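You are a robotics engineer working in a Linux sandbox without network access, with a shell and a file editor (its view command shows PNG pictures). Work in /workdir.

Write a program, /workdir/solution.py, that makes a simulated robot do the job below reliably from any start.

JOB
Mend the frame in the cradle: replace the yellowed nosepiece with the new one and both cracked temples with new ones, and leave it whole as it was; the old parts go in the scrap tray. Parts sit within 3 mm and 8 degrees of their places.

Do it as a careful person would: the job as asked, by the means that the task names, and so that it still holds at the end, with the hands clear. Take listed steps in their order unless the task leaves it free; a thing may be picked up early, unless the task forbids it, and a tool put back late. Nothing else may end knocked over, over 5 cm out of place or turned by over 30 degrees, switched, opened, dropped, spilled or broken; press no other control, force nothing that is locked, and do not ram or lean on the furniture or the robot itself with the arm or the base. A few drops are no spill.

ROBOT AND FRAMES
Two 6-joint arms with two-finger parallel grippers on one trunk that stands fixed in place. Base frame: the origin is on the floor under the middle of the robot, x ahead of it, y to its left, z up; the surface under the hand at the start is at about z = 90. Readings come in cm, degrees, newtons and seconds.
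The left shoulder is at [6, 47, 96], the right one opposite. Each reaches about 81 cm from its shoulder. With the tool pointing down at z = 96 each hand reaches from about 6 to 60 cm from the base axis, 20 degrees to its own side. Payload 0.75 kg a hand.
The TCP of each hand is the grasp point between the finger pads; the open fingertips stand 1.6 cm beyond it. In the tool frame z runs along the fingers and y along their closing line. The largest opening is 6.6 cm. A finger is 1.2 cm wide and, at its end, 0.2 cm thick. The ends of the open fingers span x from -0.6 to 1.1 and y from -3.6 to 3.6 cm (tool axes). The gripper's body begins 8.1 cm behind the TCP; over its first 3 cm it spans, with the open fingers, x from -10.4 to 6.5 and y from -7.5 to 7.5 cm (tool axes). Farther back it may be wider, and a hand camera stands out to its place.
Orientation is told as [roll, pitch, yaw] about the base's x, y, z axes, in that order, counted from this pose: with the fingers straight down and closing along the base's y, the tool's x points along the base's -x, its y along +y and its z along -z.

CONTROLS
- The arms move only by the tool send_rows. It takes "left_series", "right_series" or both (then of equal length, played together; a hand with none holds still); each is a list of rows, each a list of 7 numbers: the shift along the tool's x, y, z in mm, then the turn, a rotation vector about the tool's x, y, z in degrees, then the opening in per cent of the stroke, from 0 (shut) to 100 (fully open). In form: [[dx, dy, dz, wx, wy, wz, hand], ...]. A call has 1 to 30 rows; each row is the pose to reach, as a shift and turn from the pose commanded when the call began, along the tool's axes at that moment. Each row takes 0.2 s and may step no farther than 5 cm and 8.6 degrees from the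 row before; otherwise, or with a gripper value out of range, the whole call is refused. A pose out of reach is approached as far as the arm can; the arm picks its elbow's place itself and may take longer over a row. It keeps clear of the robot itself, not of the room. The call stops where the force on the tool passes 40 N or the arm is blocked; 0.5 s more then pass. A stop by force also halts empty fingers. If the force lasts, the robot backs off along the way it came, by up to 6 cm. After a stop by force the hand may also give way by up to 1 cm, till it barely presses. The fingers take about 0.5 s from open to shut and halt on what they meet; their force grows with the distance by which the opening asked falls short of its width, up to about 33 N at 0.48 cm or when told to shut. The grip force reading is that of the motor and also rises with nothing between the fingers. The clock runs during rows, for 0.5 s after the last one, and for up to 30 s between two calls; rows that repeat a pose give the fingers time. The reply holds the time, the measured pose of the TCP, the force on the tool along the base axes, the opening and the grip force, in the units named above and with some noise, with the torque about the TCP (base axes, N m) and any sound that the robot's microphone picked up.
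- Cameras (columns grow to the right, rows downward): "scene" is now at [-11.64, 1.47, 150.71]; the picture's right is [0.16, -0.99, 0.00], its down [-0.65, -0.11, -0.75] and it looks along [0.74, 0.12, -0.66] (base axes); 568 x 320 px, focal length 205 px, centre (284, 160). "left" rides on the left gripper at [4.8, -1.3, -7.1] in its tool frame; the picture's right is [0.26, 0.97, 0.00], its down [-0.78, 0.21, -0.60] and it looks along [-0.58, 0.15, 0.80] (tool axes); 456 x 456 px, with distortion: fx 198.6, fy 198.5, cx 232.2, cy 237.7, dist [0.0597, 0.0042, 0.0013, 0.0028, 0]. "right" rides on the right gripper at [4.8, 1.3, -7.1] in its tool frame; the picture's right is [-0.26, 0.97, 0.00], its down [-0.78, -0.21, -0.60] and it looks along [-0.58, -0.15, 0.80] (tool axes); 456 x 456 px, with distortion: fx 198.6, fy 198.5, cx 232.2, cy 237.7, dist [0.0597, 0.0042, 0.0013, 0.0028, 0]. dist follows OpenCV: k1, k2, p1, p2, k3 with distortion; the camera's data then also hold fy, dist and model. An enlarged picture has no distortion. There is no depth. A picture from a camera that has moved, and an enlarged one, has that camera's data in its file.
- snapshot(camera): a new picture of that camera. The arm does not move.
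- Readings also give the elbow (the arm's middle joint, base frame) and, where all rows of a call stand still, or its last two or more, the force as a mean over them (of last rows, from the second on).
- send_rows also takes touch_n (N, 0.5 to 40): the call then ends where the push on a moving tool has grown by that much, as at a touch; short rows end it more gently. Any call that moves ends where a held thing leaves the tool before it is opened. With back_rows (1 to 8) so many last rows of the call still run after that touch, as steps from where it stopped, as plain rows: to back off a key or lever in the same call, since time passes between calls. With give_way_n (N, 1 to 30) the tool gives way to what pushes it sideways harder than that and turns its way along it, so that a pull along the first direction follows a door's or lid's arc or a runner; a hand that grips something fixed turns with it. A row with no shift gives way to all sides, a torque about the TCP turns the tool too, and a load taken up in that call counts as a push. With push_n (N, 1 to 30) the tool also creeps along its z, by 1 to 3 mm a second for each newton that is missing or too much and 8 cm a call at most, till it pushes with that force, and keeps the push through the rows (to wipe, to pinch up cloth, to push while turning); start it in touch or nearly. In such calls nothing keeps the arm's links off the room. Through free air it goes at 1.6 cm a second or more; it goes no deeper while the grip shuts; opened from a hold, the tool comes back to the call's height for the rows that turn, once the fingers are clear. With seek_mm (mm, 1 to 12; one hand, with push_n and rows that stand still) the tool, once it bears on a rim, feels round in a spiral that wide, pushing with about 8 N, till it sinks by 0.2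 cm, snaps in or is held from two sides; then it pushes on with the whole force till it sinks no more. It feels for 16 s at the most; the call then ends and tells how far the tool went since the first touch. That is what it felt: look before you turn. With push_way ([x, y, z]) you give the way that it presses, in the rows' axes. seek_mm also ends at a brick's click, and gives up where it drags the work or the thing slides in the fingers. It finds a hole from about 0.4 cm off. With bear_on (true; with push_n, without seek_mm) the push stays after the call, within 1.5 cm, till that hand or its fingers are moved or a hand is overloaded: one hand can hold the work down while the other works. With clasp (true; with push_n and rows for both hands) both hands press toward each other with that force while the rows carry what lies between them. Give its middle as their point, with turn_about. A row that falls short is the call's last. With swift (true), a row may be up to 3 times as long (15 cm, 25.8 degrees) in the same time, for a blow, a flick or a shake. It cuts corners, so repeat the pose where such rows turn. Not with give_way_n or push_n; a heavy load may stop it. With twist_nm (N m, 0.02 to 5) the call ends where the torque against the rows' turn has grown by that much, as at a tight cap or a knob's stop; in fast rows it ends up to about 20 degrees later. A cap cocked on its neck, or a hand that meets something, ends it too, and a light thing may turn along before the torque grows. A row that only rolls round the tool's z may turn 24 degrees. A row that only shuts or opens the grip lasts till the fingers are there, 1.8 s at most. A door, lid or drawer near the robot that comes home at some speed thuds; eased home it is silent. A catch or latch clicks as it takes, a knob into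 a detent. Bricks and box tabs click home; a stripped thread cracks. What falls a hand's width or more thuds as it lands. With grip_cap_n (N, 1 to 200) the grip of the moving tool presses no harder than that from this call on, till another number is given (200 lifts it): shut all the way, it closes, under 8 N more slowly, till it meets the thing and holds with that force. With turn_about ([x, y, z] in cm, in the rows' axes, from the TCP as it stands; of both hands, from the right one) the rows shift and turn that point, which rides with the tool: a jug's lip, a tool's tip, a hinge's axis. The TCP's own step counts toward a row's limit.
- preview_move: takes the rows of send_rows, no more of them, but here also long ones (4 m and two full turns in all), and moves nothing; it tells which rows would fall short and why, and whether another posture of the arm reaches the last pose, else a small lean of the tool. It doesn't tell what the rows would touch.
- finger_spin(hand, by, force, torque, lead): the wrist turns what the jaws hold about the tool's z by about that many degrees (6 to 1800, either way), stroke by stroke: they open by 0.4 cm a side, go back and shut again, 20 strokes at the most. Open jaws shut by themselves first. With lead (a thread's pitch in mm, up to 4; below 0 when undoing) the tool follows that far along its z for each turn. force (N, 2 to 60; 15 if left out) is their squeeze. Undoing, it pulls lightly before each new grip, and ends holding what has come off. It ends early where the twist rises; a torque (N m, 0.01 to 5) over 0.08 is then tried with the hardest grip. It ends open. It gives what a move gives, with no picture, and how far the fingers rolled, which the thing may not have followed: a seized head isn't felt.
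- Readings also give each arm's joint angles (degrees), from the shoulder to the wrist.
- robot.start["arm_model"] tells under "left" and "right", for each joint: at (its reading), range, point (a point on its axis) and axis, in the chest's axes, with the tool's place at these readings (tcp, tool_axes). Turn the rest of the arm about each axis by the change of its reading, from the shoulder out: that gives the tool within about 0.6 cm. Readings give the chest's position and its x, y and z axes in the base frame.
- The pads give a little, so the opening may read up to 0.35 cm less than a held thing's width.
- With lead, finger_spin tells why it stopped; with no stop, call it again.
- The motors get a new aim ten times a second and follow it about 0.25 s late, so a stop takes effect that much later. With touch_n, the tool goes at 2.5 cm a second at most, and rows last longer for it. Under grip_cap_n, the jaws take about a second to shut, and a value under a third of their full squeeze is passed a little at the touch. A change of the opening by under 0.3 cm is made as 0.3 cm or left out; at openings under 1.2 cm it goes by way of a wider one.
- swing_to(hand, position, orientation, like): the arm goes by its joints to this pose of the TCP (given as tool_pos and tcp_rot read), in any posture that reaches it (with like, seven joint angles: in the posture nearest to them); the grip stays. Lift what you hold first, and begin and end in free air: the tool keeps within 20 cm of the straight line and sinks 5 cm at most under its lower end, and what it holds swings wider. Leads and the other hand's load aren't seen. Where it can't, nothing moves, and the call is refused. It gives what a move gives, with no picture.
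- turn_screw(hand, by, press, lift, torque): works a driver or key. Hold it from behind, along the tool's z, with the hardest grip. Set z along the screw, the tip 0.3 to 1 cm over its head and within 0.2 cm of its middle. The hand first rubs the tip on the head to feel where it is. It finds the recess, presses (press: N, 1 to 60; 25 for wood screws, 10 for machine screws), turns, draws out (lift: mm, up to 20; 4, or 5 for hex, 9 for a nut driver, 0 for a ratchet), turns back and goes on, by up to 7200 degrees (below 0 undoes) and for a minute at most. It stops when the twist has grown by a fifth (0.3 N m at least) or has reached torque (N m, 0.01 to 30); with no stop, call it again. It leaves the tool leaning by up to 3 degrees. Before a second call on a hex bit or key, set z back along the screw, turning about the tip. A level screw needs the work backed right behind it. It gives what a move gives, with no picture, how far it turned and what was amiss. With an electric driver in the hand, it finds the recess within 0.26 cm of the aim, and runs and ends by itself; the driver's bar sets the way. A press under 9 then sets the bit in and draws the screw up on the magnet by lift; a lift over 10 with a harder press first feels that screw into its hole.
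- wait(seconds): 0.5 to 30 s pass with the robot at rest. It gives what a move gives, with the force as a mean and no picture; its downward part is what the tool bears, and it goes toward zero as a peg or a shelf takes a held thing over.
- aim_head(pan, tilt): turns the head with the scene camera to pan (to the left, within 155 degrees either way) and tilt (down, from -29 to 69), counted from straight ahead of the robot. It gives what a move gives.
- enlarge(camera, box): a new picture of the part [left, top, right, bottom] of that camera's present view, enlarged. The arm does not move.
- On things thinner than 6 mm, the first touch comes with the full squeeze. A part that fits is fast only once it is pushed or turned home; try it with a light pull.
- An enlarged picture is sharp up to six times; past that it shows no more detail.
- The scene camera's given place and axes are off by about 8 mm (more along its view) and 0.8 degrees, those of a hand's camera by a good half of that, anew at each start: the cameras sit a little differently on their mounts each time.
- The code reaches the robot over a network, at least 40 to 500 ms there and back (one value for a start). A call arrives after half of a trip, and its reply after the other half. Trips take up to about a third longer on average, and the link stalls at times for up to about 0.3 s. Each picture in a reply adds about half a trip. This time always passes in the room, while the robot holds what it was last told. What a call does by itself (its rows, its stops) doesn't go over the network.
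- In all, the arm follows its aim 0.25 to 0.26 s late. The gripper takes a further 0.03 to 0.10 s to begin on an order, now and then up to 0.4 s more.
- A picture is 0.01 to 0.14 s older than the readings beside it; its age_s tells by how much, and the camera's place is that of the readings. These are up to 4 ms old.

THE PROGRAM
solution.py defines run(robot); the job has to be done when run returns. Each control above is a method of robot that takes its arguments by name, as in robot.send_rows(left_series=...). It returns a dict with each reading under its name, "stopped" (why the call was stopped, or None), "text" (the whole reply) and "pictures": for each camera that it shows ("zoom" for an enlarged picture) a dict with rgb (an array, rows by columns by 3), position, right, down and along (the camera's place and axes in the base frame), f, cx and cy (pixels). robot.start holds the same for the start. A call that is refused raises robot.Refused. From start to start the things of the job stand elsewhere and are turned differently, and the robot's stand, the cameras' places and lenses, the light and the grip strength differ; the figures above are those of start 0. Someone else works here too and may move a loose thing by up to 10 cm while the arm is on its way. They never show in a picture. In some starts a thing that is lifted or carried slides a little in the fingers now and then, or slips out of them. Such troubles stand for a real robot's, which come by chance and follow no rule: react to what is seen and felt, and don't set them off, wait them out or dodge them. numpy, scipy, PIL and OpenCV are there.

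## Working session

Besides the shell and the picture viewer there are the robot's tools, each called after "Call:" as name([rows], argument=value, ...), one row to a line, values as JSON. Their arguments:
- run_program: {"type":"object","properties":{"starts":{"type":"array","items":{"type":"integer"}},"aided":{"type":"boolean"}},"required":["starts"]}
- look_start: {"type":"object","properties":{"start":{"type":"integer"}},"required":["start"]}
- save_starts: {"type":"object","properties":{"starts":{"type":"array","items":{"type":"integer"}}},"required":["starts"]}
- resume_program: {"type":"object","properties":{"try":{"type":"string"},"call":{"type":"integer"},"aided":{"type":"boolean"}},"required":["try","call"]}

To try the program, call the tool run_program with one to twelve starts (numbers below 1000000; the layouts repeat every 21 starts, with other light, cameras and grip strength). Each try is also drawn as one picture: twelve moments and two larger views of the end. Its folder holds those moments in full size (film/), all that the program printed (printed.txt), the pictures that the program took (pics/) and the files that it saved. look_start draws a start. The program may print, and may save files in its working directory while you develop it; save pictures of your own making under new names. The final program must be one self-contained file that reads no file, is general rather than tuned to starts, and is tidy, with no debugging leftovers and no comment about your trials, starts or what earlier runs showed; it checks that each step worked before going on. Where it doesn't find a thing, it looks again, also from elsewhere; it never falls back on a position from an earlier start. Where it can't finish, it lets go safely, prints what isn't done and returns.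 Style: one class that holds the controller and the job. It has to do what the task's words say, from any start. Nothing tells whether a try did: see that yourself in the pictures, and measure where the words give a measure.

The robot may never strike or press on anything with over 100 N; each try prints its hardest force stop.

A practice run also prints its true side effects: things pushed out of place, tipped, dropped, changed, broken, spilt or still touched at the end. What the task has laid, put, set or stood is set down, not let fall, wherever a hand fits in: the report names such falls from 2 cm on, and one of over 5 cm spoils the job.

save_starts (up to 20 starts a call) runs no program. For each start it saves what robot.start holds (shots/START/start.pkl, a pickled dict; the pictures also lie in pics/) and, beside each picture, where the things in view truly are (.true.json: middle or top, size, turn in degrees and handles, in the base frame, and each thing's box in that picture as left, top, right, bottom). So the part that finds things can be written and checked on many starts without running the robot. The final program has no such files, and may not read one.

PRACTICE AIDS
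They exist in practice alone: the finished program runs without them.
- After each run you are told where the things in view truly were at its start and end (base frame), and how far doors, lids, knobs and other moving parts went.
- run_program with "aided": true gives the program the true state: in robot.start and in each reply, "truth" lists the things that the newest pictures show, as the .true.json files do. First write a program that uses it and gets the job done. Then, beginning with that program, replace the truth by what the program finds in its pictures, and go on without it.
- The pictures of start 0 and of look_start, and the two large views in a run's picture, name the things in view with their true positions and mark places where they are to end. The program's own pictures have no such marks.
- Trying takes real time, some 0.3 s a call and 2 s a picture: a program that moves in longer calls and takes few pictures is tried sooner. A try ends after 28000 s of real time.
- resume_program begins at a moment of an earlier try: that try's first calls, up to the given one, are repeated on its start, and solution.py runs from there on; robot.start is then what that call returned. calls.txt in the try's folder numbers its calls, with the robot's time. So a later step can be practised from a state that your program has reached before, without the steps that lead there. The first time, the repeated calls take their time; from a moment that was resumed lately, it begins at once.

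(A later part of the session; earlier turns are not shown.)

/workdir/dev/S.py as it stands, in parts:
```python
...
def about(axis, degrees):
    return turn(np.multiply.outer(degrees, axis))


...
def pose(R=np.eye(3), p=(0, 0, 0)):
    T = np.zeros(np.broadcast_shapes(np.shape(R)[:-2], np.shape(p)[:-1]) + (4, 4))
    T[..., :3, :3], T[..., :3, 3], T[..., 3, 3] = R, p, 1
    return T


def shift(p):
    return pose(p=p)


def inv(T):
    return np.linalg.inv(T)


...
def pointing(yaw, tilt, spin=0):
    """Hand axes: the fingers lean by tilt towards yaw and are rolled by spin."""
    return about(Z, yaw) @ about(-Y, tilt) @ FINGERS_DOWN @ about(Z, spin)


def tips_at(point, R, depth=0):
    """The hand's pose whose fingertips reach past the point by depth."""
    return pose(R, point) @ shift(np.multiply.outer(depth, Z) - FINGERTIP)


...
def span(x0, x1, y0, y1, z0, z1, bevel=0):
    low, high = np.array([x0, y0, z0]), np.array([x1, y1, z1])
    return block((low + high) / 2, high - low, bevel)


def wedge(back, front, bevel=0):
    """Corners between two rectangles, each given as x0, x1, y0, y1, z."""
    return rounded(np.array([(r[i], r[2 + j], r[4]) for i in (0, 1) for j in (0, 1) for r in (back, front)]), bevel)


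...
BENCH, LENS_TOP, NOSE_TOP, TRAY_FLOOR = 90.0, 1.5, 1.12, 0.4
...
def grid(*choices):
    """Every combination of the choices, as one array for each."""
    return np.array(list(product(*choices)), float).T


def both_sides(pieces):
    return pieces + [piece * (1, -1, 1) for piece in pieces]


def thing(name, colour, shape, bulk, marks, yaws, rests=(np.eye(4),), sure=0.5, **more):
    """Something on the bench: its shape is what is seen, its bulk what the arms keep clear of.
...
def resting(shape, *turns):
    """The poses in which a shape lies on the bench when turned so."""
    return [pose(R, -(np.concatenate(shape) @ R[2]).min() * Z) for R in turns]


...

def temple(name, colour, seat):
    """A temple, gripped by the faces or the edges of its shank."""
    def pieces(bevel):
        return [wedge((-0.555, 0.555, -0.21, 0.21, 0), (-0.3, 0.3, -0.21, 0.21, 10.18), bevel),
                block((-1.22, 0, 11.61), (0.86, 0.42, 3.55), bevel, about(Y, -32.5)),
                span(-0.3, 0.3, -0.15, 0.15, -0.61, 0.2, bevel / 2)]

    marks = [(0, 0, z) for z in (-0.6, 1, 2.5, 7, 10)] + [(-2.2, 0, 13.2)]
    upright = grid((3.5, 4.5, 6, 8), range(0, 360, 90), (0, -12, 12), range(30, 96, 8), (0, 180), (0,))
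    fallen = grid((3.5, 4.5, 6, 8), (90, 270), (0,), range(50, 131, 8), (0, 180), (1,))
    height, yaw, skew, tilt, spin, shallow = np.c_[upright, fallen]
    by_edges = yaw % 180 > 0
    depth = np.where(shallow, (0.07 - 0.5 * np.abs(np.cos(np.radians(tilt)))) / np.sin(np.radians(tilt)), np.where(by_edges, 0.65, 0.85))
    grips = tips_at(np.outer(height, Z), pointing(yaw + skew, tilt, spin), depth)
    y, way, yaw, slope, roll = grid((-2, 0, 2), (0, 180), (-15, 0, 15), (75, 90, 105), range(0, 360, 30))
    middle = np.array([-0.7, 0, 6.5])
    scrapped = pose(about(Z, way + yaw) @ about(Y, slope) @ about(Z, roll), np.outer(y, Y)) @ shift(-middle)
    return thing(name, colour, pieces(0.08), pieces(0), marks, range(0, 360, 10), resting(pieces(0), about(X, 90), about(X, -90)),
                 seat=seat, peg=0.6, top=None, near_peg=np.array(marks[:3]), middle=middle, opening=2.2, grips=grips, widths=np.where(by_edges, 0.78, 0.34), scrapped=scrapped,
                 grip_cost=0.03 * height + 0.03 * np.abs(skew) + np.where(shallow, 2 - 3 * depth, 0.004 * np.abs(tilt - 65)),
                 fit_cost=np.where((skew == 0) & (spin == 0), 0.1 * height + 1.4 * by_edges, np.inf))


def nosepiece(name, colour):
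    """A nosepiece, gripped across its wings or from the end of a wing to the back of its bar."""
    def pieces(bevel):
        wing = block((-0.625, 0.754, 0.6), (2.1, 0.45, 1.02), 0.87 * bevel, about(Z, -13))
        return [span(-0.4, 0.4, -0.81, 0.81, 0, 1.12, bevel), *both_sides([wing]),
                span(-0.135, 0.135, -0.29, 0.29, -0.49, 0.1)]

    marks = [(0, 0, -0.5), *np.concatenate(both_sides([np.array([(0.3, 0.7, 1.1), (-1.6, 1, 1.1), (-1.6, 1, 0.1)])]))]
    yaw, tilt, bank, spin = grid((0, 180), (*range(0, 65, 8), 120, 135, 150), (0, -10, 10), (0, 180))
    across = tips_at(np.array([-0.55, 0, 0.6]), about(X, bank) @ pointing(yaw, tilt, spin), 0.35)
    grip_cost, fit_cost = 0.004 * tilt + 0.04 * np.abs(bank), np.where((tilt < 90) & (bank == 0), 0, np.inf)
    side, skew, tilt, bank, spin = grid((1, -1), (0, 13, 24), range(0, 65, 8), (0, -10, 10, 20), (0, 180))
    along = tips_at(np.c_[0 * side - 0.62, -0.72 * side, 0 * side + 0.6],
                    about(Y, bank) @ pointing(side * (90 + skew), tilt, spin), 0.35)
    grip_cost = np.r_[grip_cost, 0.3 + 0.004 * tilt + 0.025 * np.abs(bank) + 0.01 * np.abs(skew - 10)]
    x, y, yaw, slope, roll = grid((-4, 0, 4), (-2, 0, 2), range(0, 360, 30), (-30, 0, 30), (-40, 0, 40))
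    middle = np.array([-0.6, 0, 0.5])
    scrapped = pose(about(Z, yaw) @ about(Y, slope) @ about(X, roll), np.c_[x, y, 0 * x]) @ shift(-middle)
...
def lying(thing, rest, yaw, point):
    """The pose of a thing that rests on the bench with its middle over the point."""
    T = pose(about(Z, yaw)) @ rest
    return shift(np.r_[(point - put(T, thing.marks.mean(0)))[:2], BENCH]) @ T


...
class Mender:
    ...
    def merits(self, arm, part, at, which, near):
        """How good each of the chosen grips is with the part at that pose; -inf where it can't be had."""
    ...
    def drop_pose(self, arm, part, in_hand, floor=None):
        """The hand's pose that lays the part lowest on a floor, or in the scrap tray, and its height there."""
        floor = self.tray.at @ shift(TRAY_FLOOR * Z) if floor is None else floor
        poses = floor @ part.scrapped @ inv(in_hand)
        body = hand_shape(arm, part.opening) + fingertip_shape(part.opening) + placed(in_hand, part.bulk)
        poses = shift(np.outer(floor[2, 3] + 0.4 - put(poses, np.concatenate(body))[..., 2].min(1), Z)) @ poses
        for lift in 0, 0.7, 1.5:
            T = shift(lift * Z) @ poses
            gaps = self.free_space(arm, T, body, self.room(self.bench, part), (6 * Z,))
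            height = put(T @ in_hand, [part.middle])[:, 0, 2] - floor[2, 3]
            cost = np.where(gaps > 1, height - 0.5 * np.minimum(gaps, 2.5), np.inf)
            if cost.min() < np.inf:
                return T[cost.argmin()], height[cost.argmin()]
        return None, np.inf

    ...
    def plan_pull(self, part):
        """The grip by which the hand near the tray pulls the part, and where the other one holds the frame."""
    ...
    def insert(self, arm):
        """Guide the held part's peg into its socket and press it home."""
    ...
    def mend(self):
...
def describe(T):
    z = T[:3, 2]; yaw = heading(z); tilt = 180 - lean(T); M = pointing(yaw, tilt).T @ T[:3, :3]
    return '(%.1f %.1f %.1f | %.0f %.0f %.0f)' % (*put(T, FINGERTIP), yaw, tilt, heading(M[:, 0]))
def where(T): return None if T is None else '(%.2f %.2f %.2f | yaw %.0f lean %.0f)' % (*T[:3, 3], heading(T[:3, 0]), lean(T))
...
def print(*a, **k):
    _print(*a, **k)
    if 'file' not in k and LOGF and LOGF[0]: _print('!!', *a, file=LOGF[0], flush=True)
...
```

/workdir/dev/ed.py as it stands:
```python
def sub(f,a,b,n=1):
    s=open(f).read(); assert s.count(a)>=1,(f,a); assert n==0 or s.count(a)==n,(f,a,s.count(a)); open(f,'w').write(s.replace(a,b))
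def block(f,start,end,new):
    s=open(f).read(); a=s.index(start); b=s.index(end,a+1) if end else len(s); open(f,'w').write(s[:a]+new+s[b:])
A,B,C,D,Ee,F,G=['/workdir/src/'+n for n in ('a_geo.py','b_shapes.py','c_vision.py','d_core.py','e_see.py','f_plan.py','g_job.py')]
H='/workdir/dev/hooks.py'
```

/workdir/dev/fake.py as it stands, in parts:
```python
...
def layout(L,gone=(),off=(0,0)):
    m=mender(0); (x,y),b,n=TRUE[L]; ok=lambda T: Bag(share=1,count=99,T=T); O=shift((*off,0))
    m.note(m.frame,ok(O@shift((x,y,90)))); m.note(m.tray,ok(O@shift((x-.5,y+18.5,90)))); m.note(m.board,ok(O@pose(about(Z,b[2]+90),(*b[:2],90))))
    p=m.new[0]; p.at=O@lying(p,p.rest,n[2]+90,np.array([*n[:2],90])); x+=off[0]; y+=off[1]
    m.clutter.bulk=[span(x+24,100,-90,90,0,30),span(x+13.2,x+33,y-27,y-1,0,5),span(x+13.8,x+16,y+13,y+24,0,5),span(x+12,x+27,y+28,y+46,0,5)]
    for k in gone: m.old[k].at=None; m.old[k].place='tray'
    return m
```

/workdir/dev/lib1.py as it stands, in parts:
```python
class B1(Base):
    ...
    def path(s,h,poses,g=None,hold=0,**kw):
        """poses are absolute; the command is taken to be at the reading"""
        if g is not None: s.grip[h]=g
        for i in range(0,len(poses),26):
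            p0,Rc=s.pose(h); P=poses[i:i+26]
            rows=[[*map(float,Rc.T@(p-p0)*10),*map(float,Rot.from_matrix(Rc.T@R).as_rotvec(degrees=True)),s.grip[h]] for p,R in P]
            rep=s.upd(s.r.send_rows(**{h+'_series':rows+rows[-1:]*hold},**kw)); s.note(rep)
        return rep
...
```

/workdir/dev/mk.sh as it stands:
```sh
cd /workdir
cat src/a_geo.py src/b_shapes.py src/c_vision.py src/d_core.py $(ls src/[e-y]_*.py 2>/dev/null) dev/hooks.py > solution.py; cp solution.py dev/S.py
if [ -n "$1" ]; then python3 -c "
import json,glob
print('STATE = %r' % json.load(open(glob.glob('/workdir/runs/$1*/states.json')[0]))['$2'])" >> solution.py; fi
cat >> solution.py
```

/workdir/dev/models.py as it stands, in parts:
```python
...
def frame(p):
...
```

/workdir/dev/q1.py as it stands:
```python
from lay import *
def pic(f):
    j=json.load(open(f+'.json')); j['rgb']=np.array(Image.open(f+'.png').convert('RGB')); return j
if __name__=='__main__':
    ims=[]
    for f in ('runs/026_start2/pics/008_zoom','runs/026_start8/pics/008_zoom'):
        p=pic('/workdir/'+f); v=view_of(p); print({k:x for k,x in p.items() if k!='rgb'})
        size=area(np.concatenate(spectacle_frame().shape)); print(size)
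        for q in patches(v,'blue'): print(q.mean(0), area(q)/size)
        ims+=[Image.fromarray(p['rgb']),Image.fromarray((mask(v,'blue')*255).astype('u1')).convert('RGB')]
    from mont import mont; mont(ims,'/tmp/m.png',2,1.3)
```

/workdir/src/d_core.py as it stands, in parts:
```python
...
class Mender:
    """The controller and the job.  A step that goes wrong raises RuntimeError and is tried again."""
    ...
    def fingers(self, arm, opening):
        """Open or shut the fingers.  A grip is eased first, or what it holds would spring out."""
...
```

```bash
cd /workdir; cat > /tmp/e2.py <<'E'
import sys; sys.path.insert(0,'dev')
from ed import *
s=open(B).read()
i=s.index('def temple(name')
s=s[:i]+'''def temple(name, colour, seat):
    """A temple, gripped by the faces or the edges of its shank; by the very fingertips if it has fallen flat."""
    def pieces(bevel):
        return [wedge((-0.555, 0.555, -0.21, 0.21, 0), (-0.3, 0.3, -0.21, 0.21, 10.18), bevel),
                block((-1.22, 0, 11.61), (0.86, 0.42, 3.55), bevel, about(Y, -32.5)),
                span(-0.3, 0.3, -0.15, 0.15, -0.61, 0.2, bevel / 2)]

    marks = np.array([(0, 0, z) for z in (-0.6, 1, 2.5, 7, 10)] + [(-2.2, 0, 13.2)])
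    upright = grid((3.5, 4.5, 6, 8), range(0, 360, 90), (0, -12, 12), range(30, 96, 8), (0, 180), (0,))
    fallen = grid((3.5, 4.5, 6, 8), (90, 270), (0,), range(50, 131, 8), (0, 180), (1,))
    height, yaw, skew, tilt, spin, flat = np.c_[upright, fallen]
    by_edges = yaw % 180 > 0
    shallow = (0.07 - 0.5 * np.abs(np.cos(np.radians(tilt)))) / np.sin(np.radians(tilt))
    depth = np.where(flat, shallow, np.where(by_edges, 0.65, 0.85))
    y, way, swerve, slope, roll = grid((-2, 0, 2), (0, 180), (-15, 0, 15), (-15, 0, 15), range(0, 360, 30))
    return thing(
        name, colour, pieces(0.08), pieces(0), marks, range(0, 360, 10),
        resting(pieces(0), about(X, 90), about(X, -90)),
        seat=seat, peg=0.6, top=None, near_peg=marks[:3], middle=np.array([-0.7, 0, 6.5]), opening=2.2,
        grips=tips_at(np.outer(height, Z), pointing(yaw + skew, tilt, spin), depth),
        widths=np.where(by_edges, 0.78, 0.34),
        grip_cost=0.03 * height + 0.03 * np.abs(skew) + np.where(flat, 2 - 3 * depth, 0.004 * np.abs(tilt - 65)),
        fit_cost=np.where((skew == 0) & (spin == 0), 0.1 * height + 1.4 * by_edges, np.inf),
        drops=pose(about(Z, way + swerve) @ about(Y, slope) @ about(X, roll) @ about(Z, 90), np.outer(y, Y)))


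def nosepiece(name, colour):
    """A nosepiece, gripped across its wings or from the end of a wing to the back of its bar.

    The latter grip has to be square to the bar, or the part spins out of the fingers.
    """
    def pieces(bevel):
        wing = block((-0.625, 0.754, 0.6), (2.1, 0.45, 1.02), 0.87 * bevel, about(Z, -13))
        return [span(-0.4, 0.4, -0.81, 0.81, 0, 1.12, bevel), *both_sides([wing]),
                span(-0.135, 0.135, -0.29, 0.29, -0.49, 0.1)]

    marks = np.vstack([-0.5 * Z, *both_sides([np.array([(0.3, 0.7, 1.1), (-1.6, 1, 1.1), (-1.6, 1, 0.1)])])])
    tilts = (*range(0, 65, 8), *range(120, 181, 15))
    yaw, tilt, bank, spin = grid((0, 180), tilts, (0, -10, 10), (0, 180))
    across = tips_at(np.array([-0.55, 0, 0.6]), about(X, bank) @ pointing(yaw, tilt, spin), 0.35)
    grip_cost = 0.004 * np.minimum(tilt, 180 - tilt) + 0.04 * np.abs(bank)
    fit_cost = np.where((tilt < 90) & (bank == 0), 0, np.inf)
    side, tilt, bank, spin = grid((1, -1), tilts, (0, -10, 10, 20), (0, 180))
    along = tips_at(np.c_[0 * side - 0.62, -0.75 * side, 0 * side + 0.6],
                    about(Y, bank) @ pointing(side * 91, tilt, spin), 0.35)
    grip_cost = np.r_[grip_cost, 0.4 + 0.004 * np.minimum(tilt, 180 - tilt) + 0.025 * np.abs(bank)]
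    x, y, yaw, slope, roll = grid((-4, 0, 4), (-2, 0, 2), range(0, 360, 30), (-15, 15, 45), (-40, 0, 40))
    rests = resting(pieces(0.12), *(about(Y, pitch) @ about(X, roll) for pitch, roll in (
        (-20, 0), (90, 0), (5, 41), (5, -41), (11, 90), (11, -90), (-90, 0), (0, 180))))
    return thing(
        name, colour, pieces(0.22), pieces(0), marks, range(0, 360, 15), rests,
        seat="nose", peg=0.5, top=NOSE_TOP, near_peg=marks, middle=np.array([-0.6, 0, 0.5]), opening=3.2,
        grips=np.r_[across, along], widths=np.full(len(grip_cost), 1.85),
        grip_cost=grip_cost, fit_cost=np.r_[fit_cost, np.full(len(along), np.inf)],
        drops=pose(about(Z, yaw) @ about(Y, slope) @ about(X, roll), np.c_[x, y, 0 * x]))

'''
open(B,'w').write(s)
sub(F,'''        poses = floor @ part.scrapped @ inv(in_hand)
''','''        poses = floor @ part.drops @ pose(part.rest[:3, :3]) @ shift(-part.middle) @ inv(in_hand)
''')
E
python3 /tmp/e2.py; bash dev/mk.sh </dev/null; cd dev; cat > r5.py <<'E'
from fake import *
import time,os
for L in map(int,sys.argv[1:]):
  for off in ((0,0),(-1.5,.5),(1.8,-.5)):
        m=layout(L,(0,1),off); p=m.old[2]; t=time.time(); O=shift(-m.frame.at[:3,3])
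        try:
            q=m.plan_pull(p); T,h=m.drop_pose(q.arm,p,inv(p.grips[q.grip])); print(L,off,q.arm.name,describe(O@p.at@p.grips[q.grip]),'hold',describe(O@q.hold),'lv %.1f tight %.1f sc %.1f h %.1f %.0fs'%(q.lever,q.gap,q.score,h,time.time()-t),flush=True)
        except RuntimeError as e: print(L,off,e)
E
(python3 r5.py 0 2 6 > /tmp/o1 & python3 r5.py 8 12 17 > /tmp/o2; wait); cat /tmp/o1 /tmp/o2; cat r3.py
```

```text
0 (0, 0) left (0.2 0.5 2.6 | -91 40 0) hold (-0.1 -3.0 1.8 | 29 47 17) lv 1.8 tight 1.5 sc 0.7 h 1.5 10s
0 (-1.5, 0.5) left (0.2 0.6 2.6 | -91 32 180) hold (0.2 -2.8 1.8 | 32 48 -156) lv 1.7 tight 1.3 sc 0.7 h 1.5 9s
0 (1.8, -0.5) left (0.2 0.5 2.6 | -91 40 180) hold (0.7 -3.0 1.8 | 28 52 13) lv 1.8 tight 1.5 sc 0.7 h 1.5 8s
2 (0, 0) left (0.1 0.0 2.6 | 180 24 180) hold (-0.1 -3.7 1.8 | 34 55 47) lv 2.1 tight 1.2 sc 0.5 h 1.4 5s
2 (-1.5, 0.5) left (0.1 0.0 2.6 | 180 32 0) hold (0.4 -3.7 1.7 | 39 54 -130) lv 2.1 tight 1.3 sc 0.6 h 1.4 5s
2 (1.8, -0.5) left (0.2 0.8 2.5 | 0 0 -89) hold (0.3 -2.7 1.9 | 43 61 6) lv 1.7 tight 1.3 sc 0.7 h 1.3 5s
6 (0, 0) left (0.2 0.8 2.5 | 0 0 -89) hold (0.5 -2.9 1.9 | 31 61 7) lv 1.8 tight 1.2 sc 0.1 h 1.3 3s
6 (-1.5, 0.5) left (0.2 0.8 2.5 | 0 0 -89) hold (0.4 -2.5 1.9 | 33 62 11) lv 1.6 tight 1.0 sc 0.1 h 1.3 4s
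6 (1.8, -0.5) left (0.2 0.7 2.5 | -91 8 180) hold (0.3 -2.6 1.9 | 31 61 7) lv 1.7 tight 1.2 sc 0.1 h 1.3 3s
8 (0, 0) left (0.2 0.8 2.5 | 0 0 -89) hold (0.0 -2.8 1.9 | 36 60 5) lv 1.8 tight 1.4 sc 0.7 h 1.3 6s
8 (-1.5, 0.5) left (0.2 0.8 2.5 | 0 0 -89) hold (0.4 -2.7 1.9 | 37 60 6) lv 1.7 tight 1.3 sc 0.7 h 1.3 6s
8 (1.8, -0.5) left (0.2 0.7 2.5 | -91 8 180) hold (0.4 -3.0 1.9 | 35 60 4) lv 1.9 tight 1.4 sc 0.7 h 1.3 6s
12 (0, 0) left (0.2 0.5 2.6 | -91 40 180) hold (1.1 -2.5 1.7 | 52 40 37) lv 1.6 tight 1.4 sc 0.8 h 1.5 8s
12 (-1.5, 0.5) left (0.2 0.5 2.6 | -91 40 180) hold (0.7 -2.5 1.7 | 54 38 33) lv 1.6 tight 1.3 sc 0.8 h 1.5 9s
12 (1.8, -0.5) left (0.2 0.5 2.6 | -91 40 180) hold (1.0 -2.6 1.7 | 53 40 31) lv 1.7 tight 1.5 sc 0.5 h 1.5 6s
17 (0, 0) left (0.2 0.8 2.5 | 0 0 -89) hold (0.3 -2.9 1.9 | 40 60 4) lv 1.8 tight 1.4 sc 0.7 h 1.3 6s
17 (-1.5, 0.5) left (0.2 0.8 2.5 | 0 0 -89) hold (0.2 -3.0 1.9 | 41 60 5) lv 1.9 tight 1.4 sc 0.6 h 1.3 6s
17 (1.8, -0.5) left (0.2 -0.1 2.5 | -90 10 90) hold (0.2 -3.4 1.8 | 36 56 44) lv 2.0 tight 1.1 sc 0.2 h 1.3 5s
from fake import *
for L in map(int,sys.argv[1:]):
    m=layout(L,(0,1,2)); n,r,l=m.new; out='%d'%L
    def d(p):
        s=''
        for k in range(2):
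            q=m.plan_fetch(p)
            if q.score<-99: return s+' %s NONE'%p.seat
            T=p.grips[q.grip]; k=describe(T).split('|')
            s+=' | %s %s h%s %s %.1f r%.0f'%(p.seat[0],q.arm.name[0],k[0].split()[-1],k[1][:-1],q.score,reserve(q.arm,p.at@T))
            if q.spot is None: return s+'/%.0f/%.0f'%(reserve(q.arm,m.seat(p)@T),reserve(q.arm,shift(2.5*Z)@m.seat(p)@T))
            p.at=q.spot; s+=' aside'
        return s
    out+=d(n); n.at=m.seat(n); n.place='seat'
    e=(m.ease(r,l),m.ease(l,r))
    for p in ((l,r) if e[1]>e[0]+.5 else (r,l)): out+=d(p); p.at=m.seat(p); p.place='seat'
    print(out,flush=True)
```

```bash
cd /workdir/dev; cat > r6.py <<'E'
from fake import *
for L in (13,2,12):
  for k,rest in enumerate(layout(L).old[2].rests):
    out=''
    for yaw in (178,60,-50):
      for xy in ((0,0),(0,-3.3)):
        m=layout(L,(0,1)); p=m.old[2]; p.place='bench'; p.level=1.5; p.handled=True; p.rest=rest
        p.at=shift(1.5*Z)@lying(p,rest,yaw,put(m.frame.at,(*xy,0)))
        picks=[(m.merits(a,p,p.at,slice(None),[m.frame,m.board])-p.grip_cost) for a in m.arms]
        g=picks[0].argmax(); h=m.drop_pose(m.left,p,inv(p.grips[g]))[1] if picks[0][g]>-9 else 0
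        out+=' %4.1f/%4.1f h%.1f'%(picks[0].max(),picks[1].max(),h)
    print(L,k,out,flush=True)
E
(python3 r6.py > /tmp/o1 & python3 r3.py $(seq 0 19) > /tmp/o2; wait); cat /tmp/o1; cut -c1-200 /tmp/o2
```

```text
13 0   1.8/ 1.8 h1.4  1.7/ 1.9 h1.4  1.6/ 1.9 h1.4  1.4/ 1.7 h1.4  2.0/ 1.5 h1.3  2.0/ 1.7 h1.3
13 1   1.8/ 1.9 h1.5  1.7/ 1.8 h1.5  1.7/ 1.4 h1.5  1.5/ 0.3 h1.5  1.8/ 0.5 h1.6  1.8/ 1.1 h1.6
13 2   1.6/ 1.4 h1.3  1.6/ 1.4 h1.3  1.4/-inf h1.5  1.3/ 1.0 h1.5 -inf/ 1.6 h0.0 -inf/ 1.4 h0.0
13 3   1.4/ 1.6 h1.5  1.3/ 1.5 h1.5  1.6/ 1.2 h1.3  1.6/ 1.4 h1.3  0.9/ 1.4 h1.3 -inf/ 0.7 h0.0
13 4   1.4/ 1.4 h1.7  1.4/ 0.0 h1.7  1.4/ 1.0 h1.7  1.4/ 1.2 h1.7 -0.2/ 1.1 h1.7  0.2/ 1.0 h1.7
13 5   1.4/ 1.3 h1.7  1.4/ 0.3 h1.7  1.4/ 0.5 h1.7  1.4/ 1.2 h1.7 -inf/ 1.1 h0.0 -inf/ 0.9 h0.0
13 6   1.8/ 1.9 h1.6  1.8/ 1.8 h1.6  1.5/ 1.4 h1.6  1.5/ 0.7 h1.6  1.8/ 0.4 h1.5  1.8/ 1.1 h1.5
13 7  -inf/ 0.8 h0.0 -inf/ 1.8 h0.0 -inf/-inf h0.0 -inf/ 1.7 h0.0 -inf/ 1.1 h0.0 -inf/ 1.7 h0.0
2 0   2.0/-inf h1.3  2.0/-inf h1.3  2.0/ 1.4 h1.3  2.0/ 0.6 h1.3  2.0/ 0.5 h1.3  2.0/ 0.9 h1.3
2 1   1.9/-inf h1.5  1.9/-inf h1.5  1.8/ 0.8 h1.6  1.8/ 0.9 h1.5  1.8/-inf h1.6  1.8/-inf h1.6
2 2   1.6/-inf h1.3  1.6/-inf h1.3  1.5/-inf h1.3  1.5/-inf h1.3  1.6/-inf h1.3  1.5/-inf h1.3
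2 3   1.6/-inf h1.3  1.5/ 0.3 h1.3  1.6/-inf h1.3  1.6/-inf h1.3  1.6/-inf h1.3  1.6/-inf h1.3
2 4   1.4/ 0.7 h1.7  1.4/-0.8 h1.7  1.4/-inf h1.7  1.4/-inf h1.7  1.4/ 1.0 h1.7  1.5/ 1.3 h1.7
2 5   1.4/ 0.6 h1.7  1.4/ 0.1 h1.7  1.3/-inf h1.7  1.3/-inf h1.7  1.4/ 0.8 h1.7  1.5/ 1.2 h1.8
2 6   1.9/-inf h1.6  1.9/-inf h1.6  1.8/ 1.5 h1.5  1.8/ 1.3 h1.6  1.8/-inf h1.5  1.8/-inf h1.5
2 7   2.0/-inf h1.3  2.0/-inf h1.3  2.0/-inf h1.3  2.0/-inf h1.3  2.0/-inf h1.3  2.0/-inf h1.3
12 0   1.3/ 1.8 h1.4  0.5/ 1.9 h1.5  0.9/ 2.0 h1.5  0.9/ 2.0 h1.5  1.9/ 1.4 h1.3  1.8/ 1.7 h1.3
12 1   1.6/ 1.9 h1.5  1.2/ 1.9 h1.5  0.0/ 1.8 h1.5 -inf/ 0.6 h0.0  1.8/ 1.4 h1.6  1.8/ 1.4 h1.6
12 2   1.4/ 1.4 h1.3  1.2/ 1.4 h1.3  0.9/ 0.7 h1.5 -inf/ 1.1 h0.0 -inf/ 1.6 h0.0 -inf/ 1.5 h0.0
12 3   0.7/ 1.6 h1.5 -inf/ 1.5 h0.0  1.6/ 1.4 h1.3  1.4/ 1.6 h1.3 -inf/ 1.4 h0.0 -inf/ 1.4 h0.0
12 4   1.4/ 1.4 h1.7  1.2/ 1.3 h1.7  1.4/ 1.0 h1.7  1.4/ 1.4 h1.7 -inf/ 1.2 h0.0 -inf/-0.5 h0.0
12 5   1.2/ 1.4 h1.7  1.3/ 1.1 h1.7  1.4/ 1.0 h1.7  1.4/ 1.4 h1.7 -inf/ 1.3 h0.0 -inf/ 0.3 h0.0
12 6   1.7/ 1.9 h1.6  1.2/ 1.9 h1.6 -inf/ 1.8 h0.0 -inf/ 1.3 h0.0  1.8/ 1.0 h1.5  1.7/ 1.4 h1.5
12 7  -inf/ 1.6 h0.0 -inf/ 1.8 h0.0 -inf/-inf h0.0 -inf/ 1.7 h0.0 -inf/ 1.2 h0.0 -inf/ 1.8 h0.0
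0 | n r h0.3  180 24 0 2.1 r30 aside | n r h0.3  0 24 0 3.9 r24/14/12 | l r h4.0  0 54 0 2.0 r50/9/8 | r r h3.9  0 46 0 2.2 r45/38/35
1 | n r h0.4  180 48 180 1.2 r7 aside | n r h0.3  0 24 0 3.9 r44/14/12 | r r h3.9  0 46 0 1.6 r19/38/35 | l r h3.9  0 46 0 2.2 r24/6/4
2 | n l h0.2  0 0 0 2.8 r28/35/32 | r l h4.0  0 54 0 1.9 r7/40/42 | l l h3.9  0 46 0 2.2 r16/28/31
3 | n r h0.3  0 24 0 3.9 r32/14/12 | r r h3.9  0 46 0 1.6 r28/38/35 | l r h3.9  0 46 0 2.2 r33/6/4
4 | n l h0.3  180 24 180 3.8 r34/18/16 | l l h5.6  -90 54 0 1.8 r30/47/50 | r l h3.9  0 46 0 2.7 r11/40/43
5 | n r h0.3  0 8 0 2.1 r32/5/2 | r r h3.9  0 46 0 1.6 r29/38/35 | l r h3.9  0 46 0 2.2 r33/6/4
6 | n l h0.2  0 0 0 4.0 r40/24/22 | r l h3.0  0 54 0 1.9 r16/35/37 | l l h3.9  0 46 0 2.2 r24/24/27
7 | n r h0.3  -113 44 -29 1.2 r22 aside | n l h0.3  180 16 0 3.9 r42/24/22 | r l h3.9  0 46 0 2.1 r17/40/43 | l l h3.9  0 46 0 2.2 r29/28/31
8 | n l h0.2  0 0 0 3.1 r33/17/14 | l l h5.6  -90 54 0 1.8 r21/45/47 | r r h3.9  0 46 0 2.1 r27/13/11
9 | n l h0.4  180 56 0 1.1 r18 aside | n r h0.3  0 24 0 3.9 r22/14/12 | r r h3.9  0 46 0 1.6 r19/38/35 | l r h3.9  0 46 0 2.2 r25/6/4
10 | n r h0.3  0 24 0 3.4 r3/14/12 | r r h3.9  0 46 0 1.6 r16/38/35 | l r h3.9  0 46 0 2.2 r21/6/4
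11 | n r h0.3  180 16 180 2.5 r15 aside | n r h0.3  0 24 0 3.9 r42/14/12 | l r h4.0  0 54 0 2.0 r42/9/8 | r r h3.9  0 46 0 2.2 r37/38/35
12 | n r h0.3  0 24 0 3.9 r28/18/16 | l r h3.9  0 46 0 2.1 r14/13/11 | r r h7.3  0 30 0 2.1 r34/27/24
13 | n r h0.3  0 24 0 3.7 r39/14/12 | r r h3.9  0 46 0 1.5 r11/38/35 | l r h4.0  0 54 0 1.7 r12/9/8
14 | n l h0.2  0 0 0 4.0 r22/35/32 | r l h4.0  0 54 0 2.0 r9/40/42 | l l h2.9  0 46 0 1.6 r20/27/30
15 | n r h0.3  180 32 180 1.8 r12 aside | n r h0.3  0 24 0 3.9 r42/14/12 | l r h4.0  0 54 0 2.0 r31/9/8 | r r h3.9  0 46 0 2.2 r26/38/35
16 | n l h0.3  0 24 0 1.3 r5/10/7 | l r h4.0  0 54 0 1.9 r14/9/8 | r r h7.3  0 30 0 2.1 r34/24/21
17 | n l h0.3  180 8 0 2.3 r4/22/19 | l l h4.2  -90 62 0 1.8 r27/45/47 | r r h5.6  90 54 0 1.8 r42/19/17
18 | n l h0.3  0 16 180 3.9 r15/41/40 | l l h5.6  -90 54 0 1.8 r35/47/50 | r l h3.9  0 46 0 2.9 r25/40/43
19 | n l h0.3  -119 37 -34 1.5 r12 aside | n l h0.2  0 0 0 4.0 r24/17/14 | l l h4.2  -90 62 0 1.8 r14/46/48 | r r h3.9  0 46 0 2.1 r45/13/11
```

```bash
cd /workdir; cat > /tmp/e3.py <<'E'
import sys; sys.path.insert(0,'dev')
from ed import *
sub(B,'''    across = tips_at(np.array([-0.55, 0, 0.6]), about(X, bank) @ pointing(yaw, tilt, spin), 0.35)
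''','''    across = tips_at(np.outer(np.where(tilt < 90, 0.6, 0.38), Z) - 0.55 * X,
                     about(X, bank) @ pointing(yaw, tilt, spin), 0.35)
''')
sub(B,'''    along = tips_at(np.c_[0 * side - 0.62, -0.75 * side, 0 * side + 0.6],
''','''    along = tips_at(np.c_[0 * side - 0.62, -0.75 * side, np.where(tilt < 90, 0.6, 0.38)],
''')
sub(B,"*range(120, 181, 15))","*range(120, 181, 12))")
E
python3 /tmp/e3.py; bash dev/mk.sh <<'E'
def test(robot): Mender(robot).mend()
E
cd dev; sed -i 's/for L in (13,2,12)/for L in (13,12)/; s/    out=.."*$/&/' r6.py; python3 r6.py | grep " 7 \| 2 "
```

```text
13 2   1.6/ 1.4 h1.3  1.6/ 1.4 h1.3  1.4/-inf h1.5  1.3/ 1.0 h1.5 -inf/ 1.6 h0.0 -inf/ 1.4 h0.0
13 7   1.9/ 1.9 h1.3  1.8/ 2.0 h1.3  1.7/ 1.8 h1.3  1.5/ 1.7 h1.6  1.9/ 1.5 h1.3  1.9/ 1.7 h1.3
12 2   1.4/ 1.4 h1.3  1.2/ 1.4 h1.3  0.9/ 0.7 h1.5 -inf/ 1.1 h0.0 -inf/ 1.6 h0.0 -inf/ 1.5 h0.0
12 7   1.5/ 1.9 h1.3  0.8/ 2.0 h1.6  1.5/ 1.9 h1.6  1.4/ 2.0 h1.6  1.8/ 1.6 h1.3  1.8/ 1.8 h1.3
```

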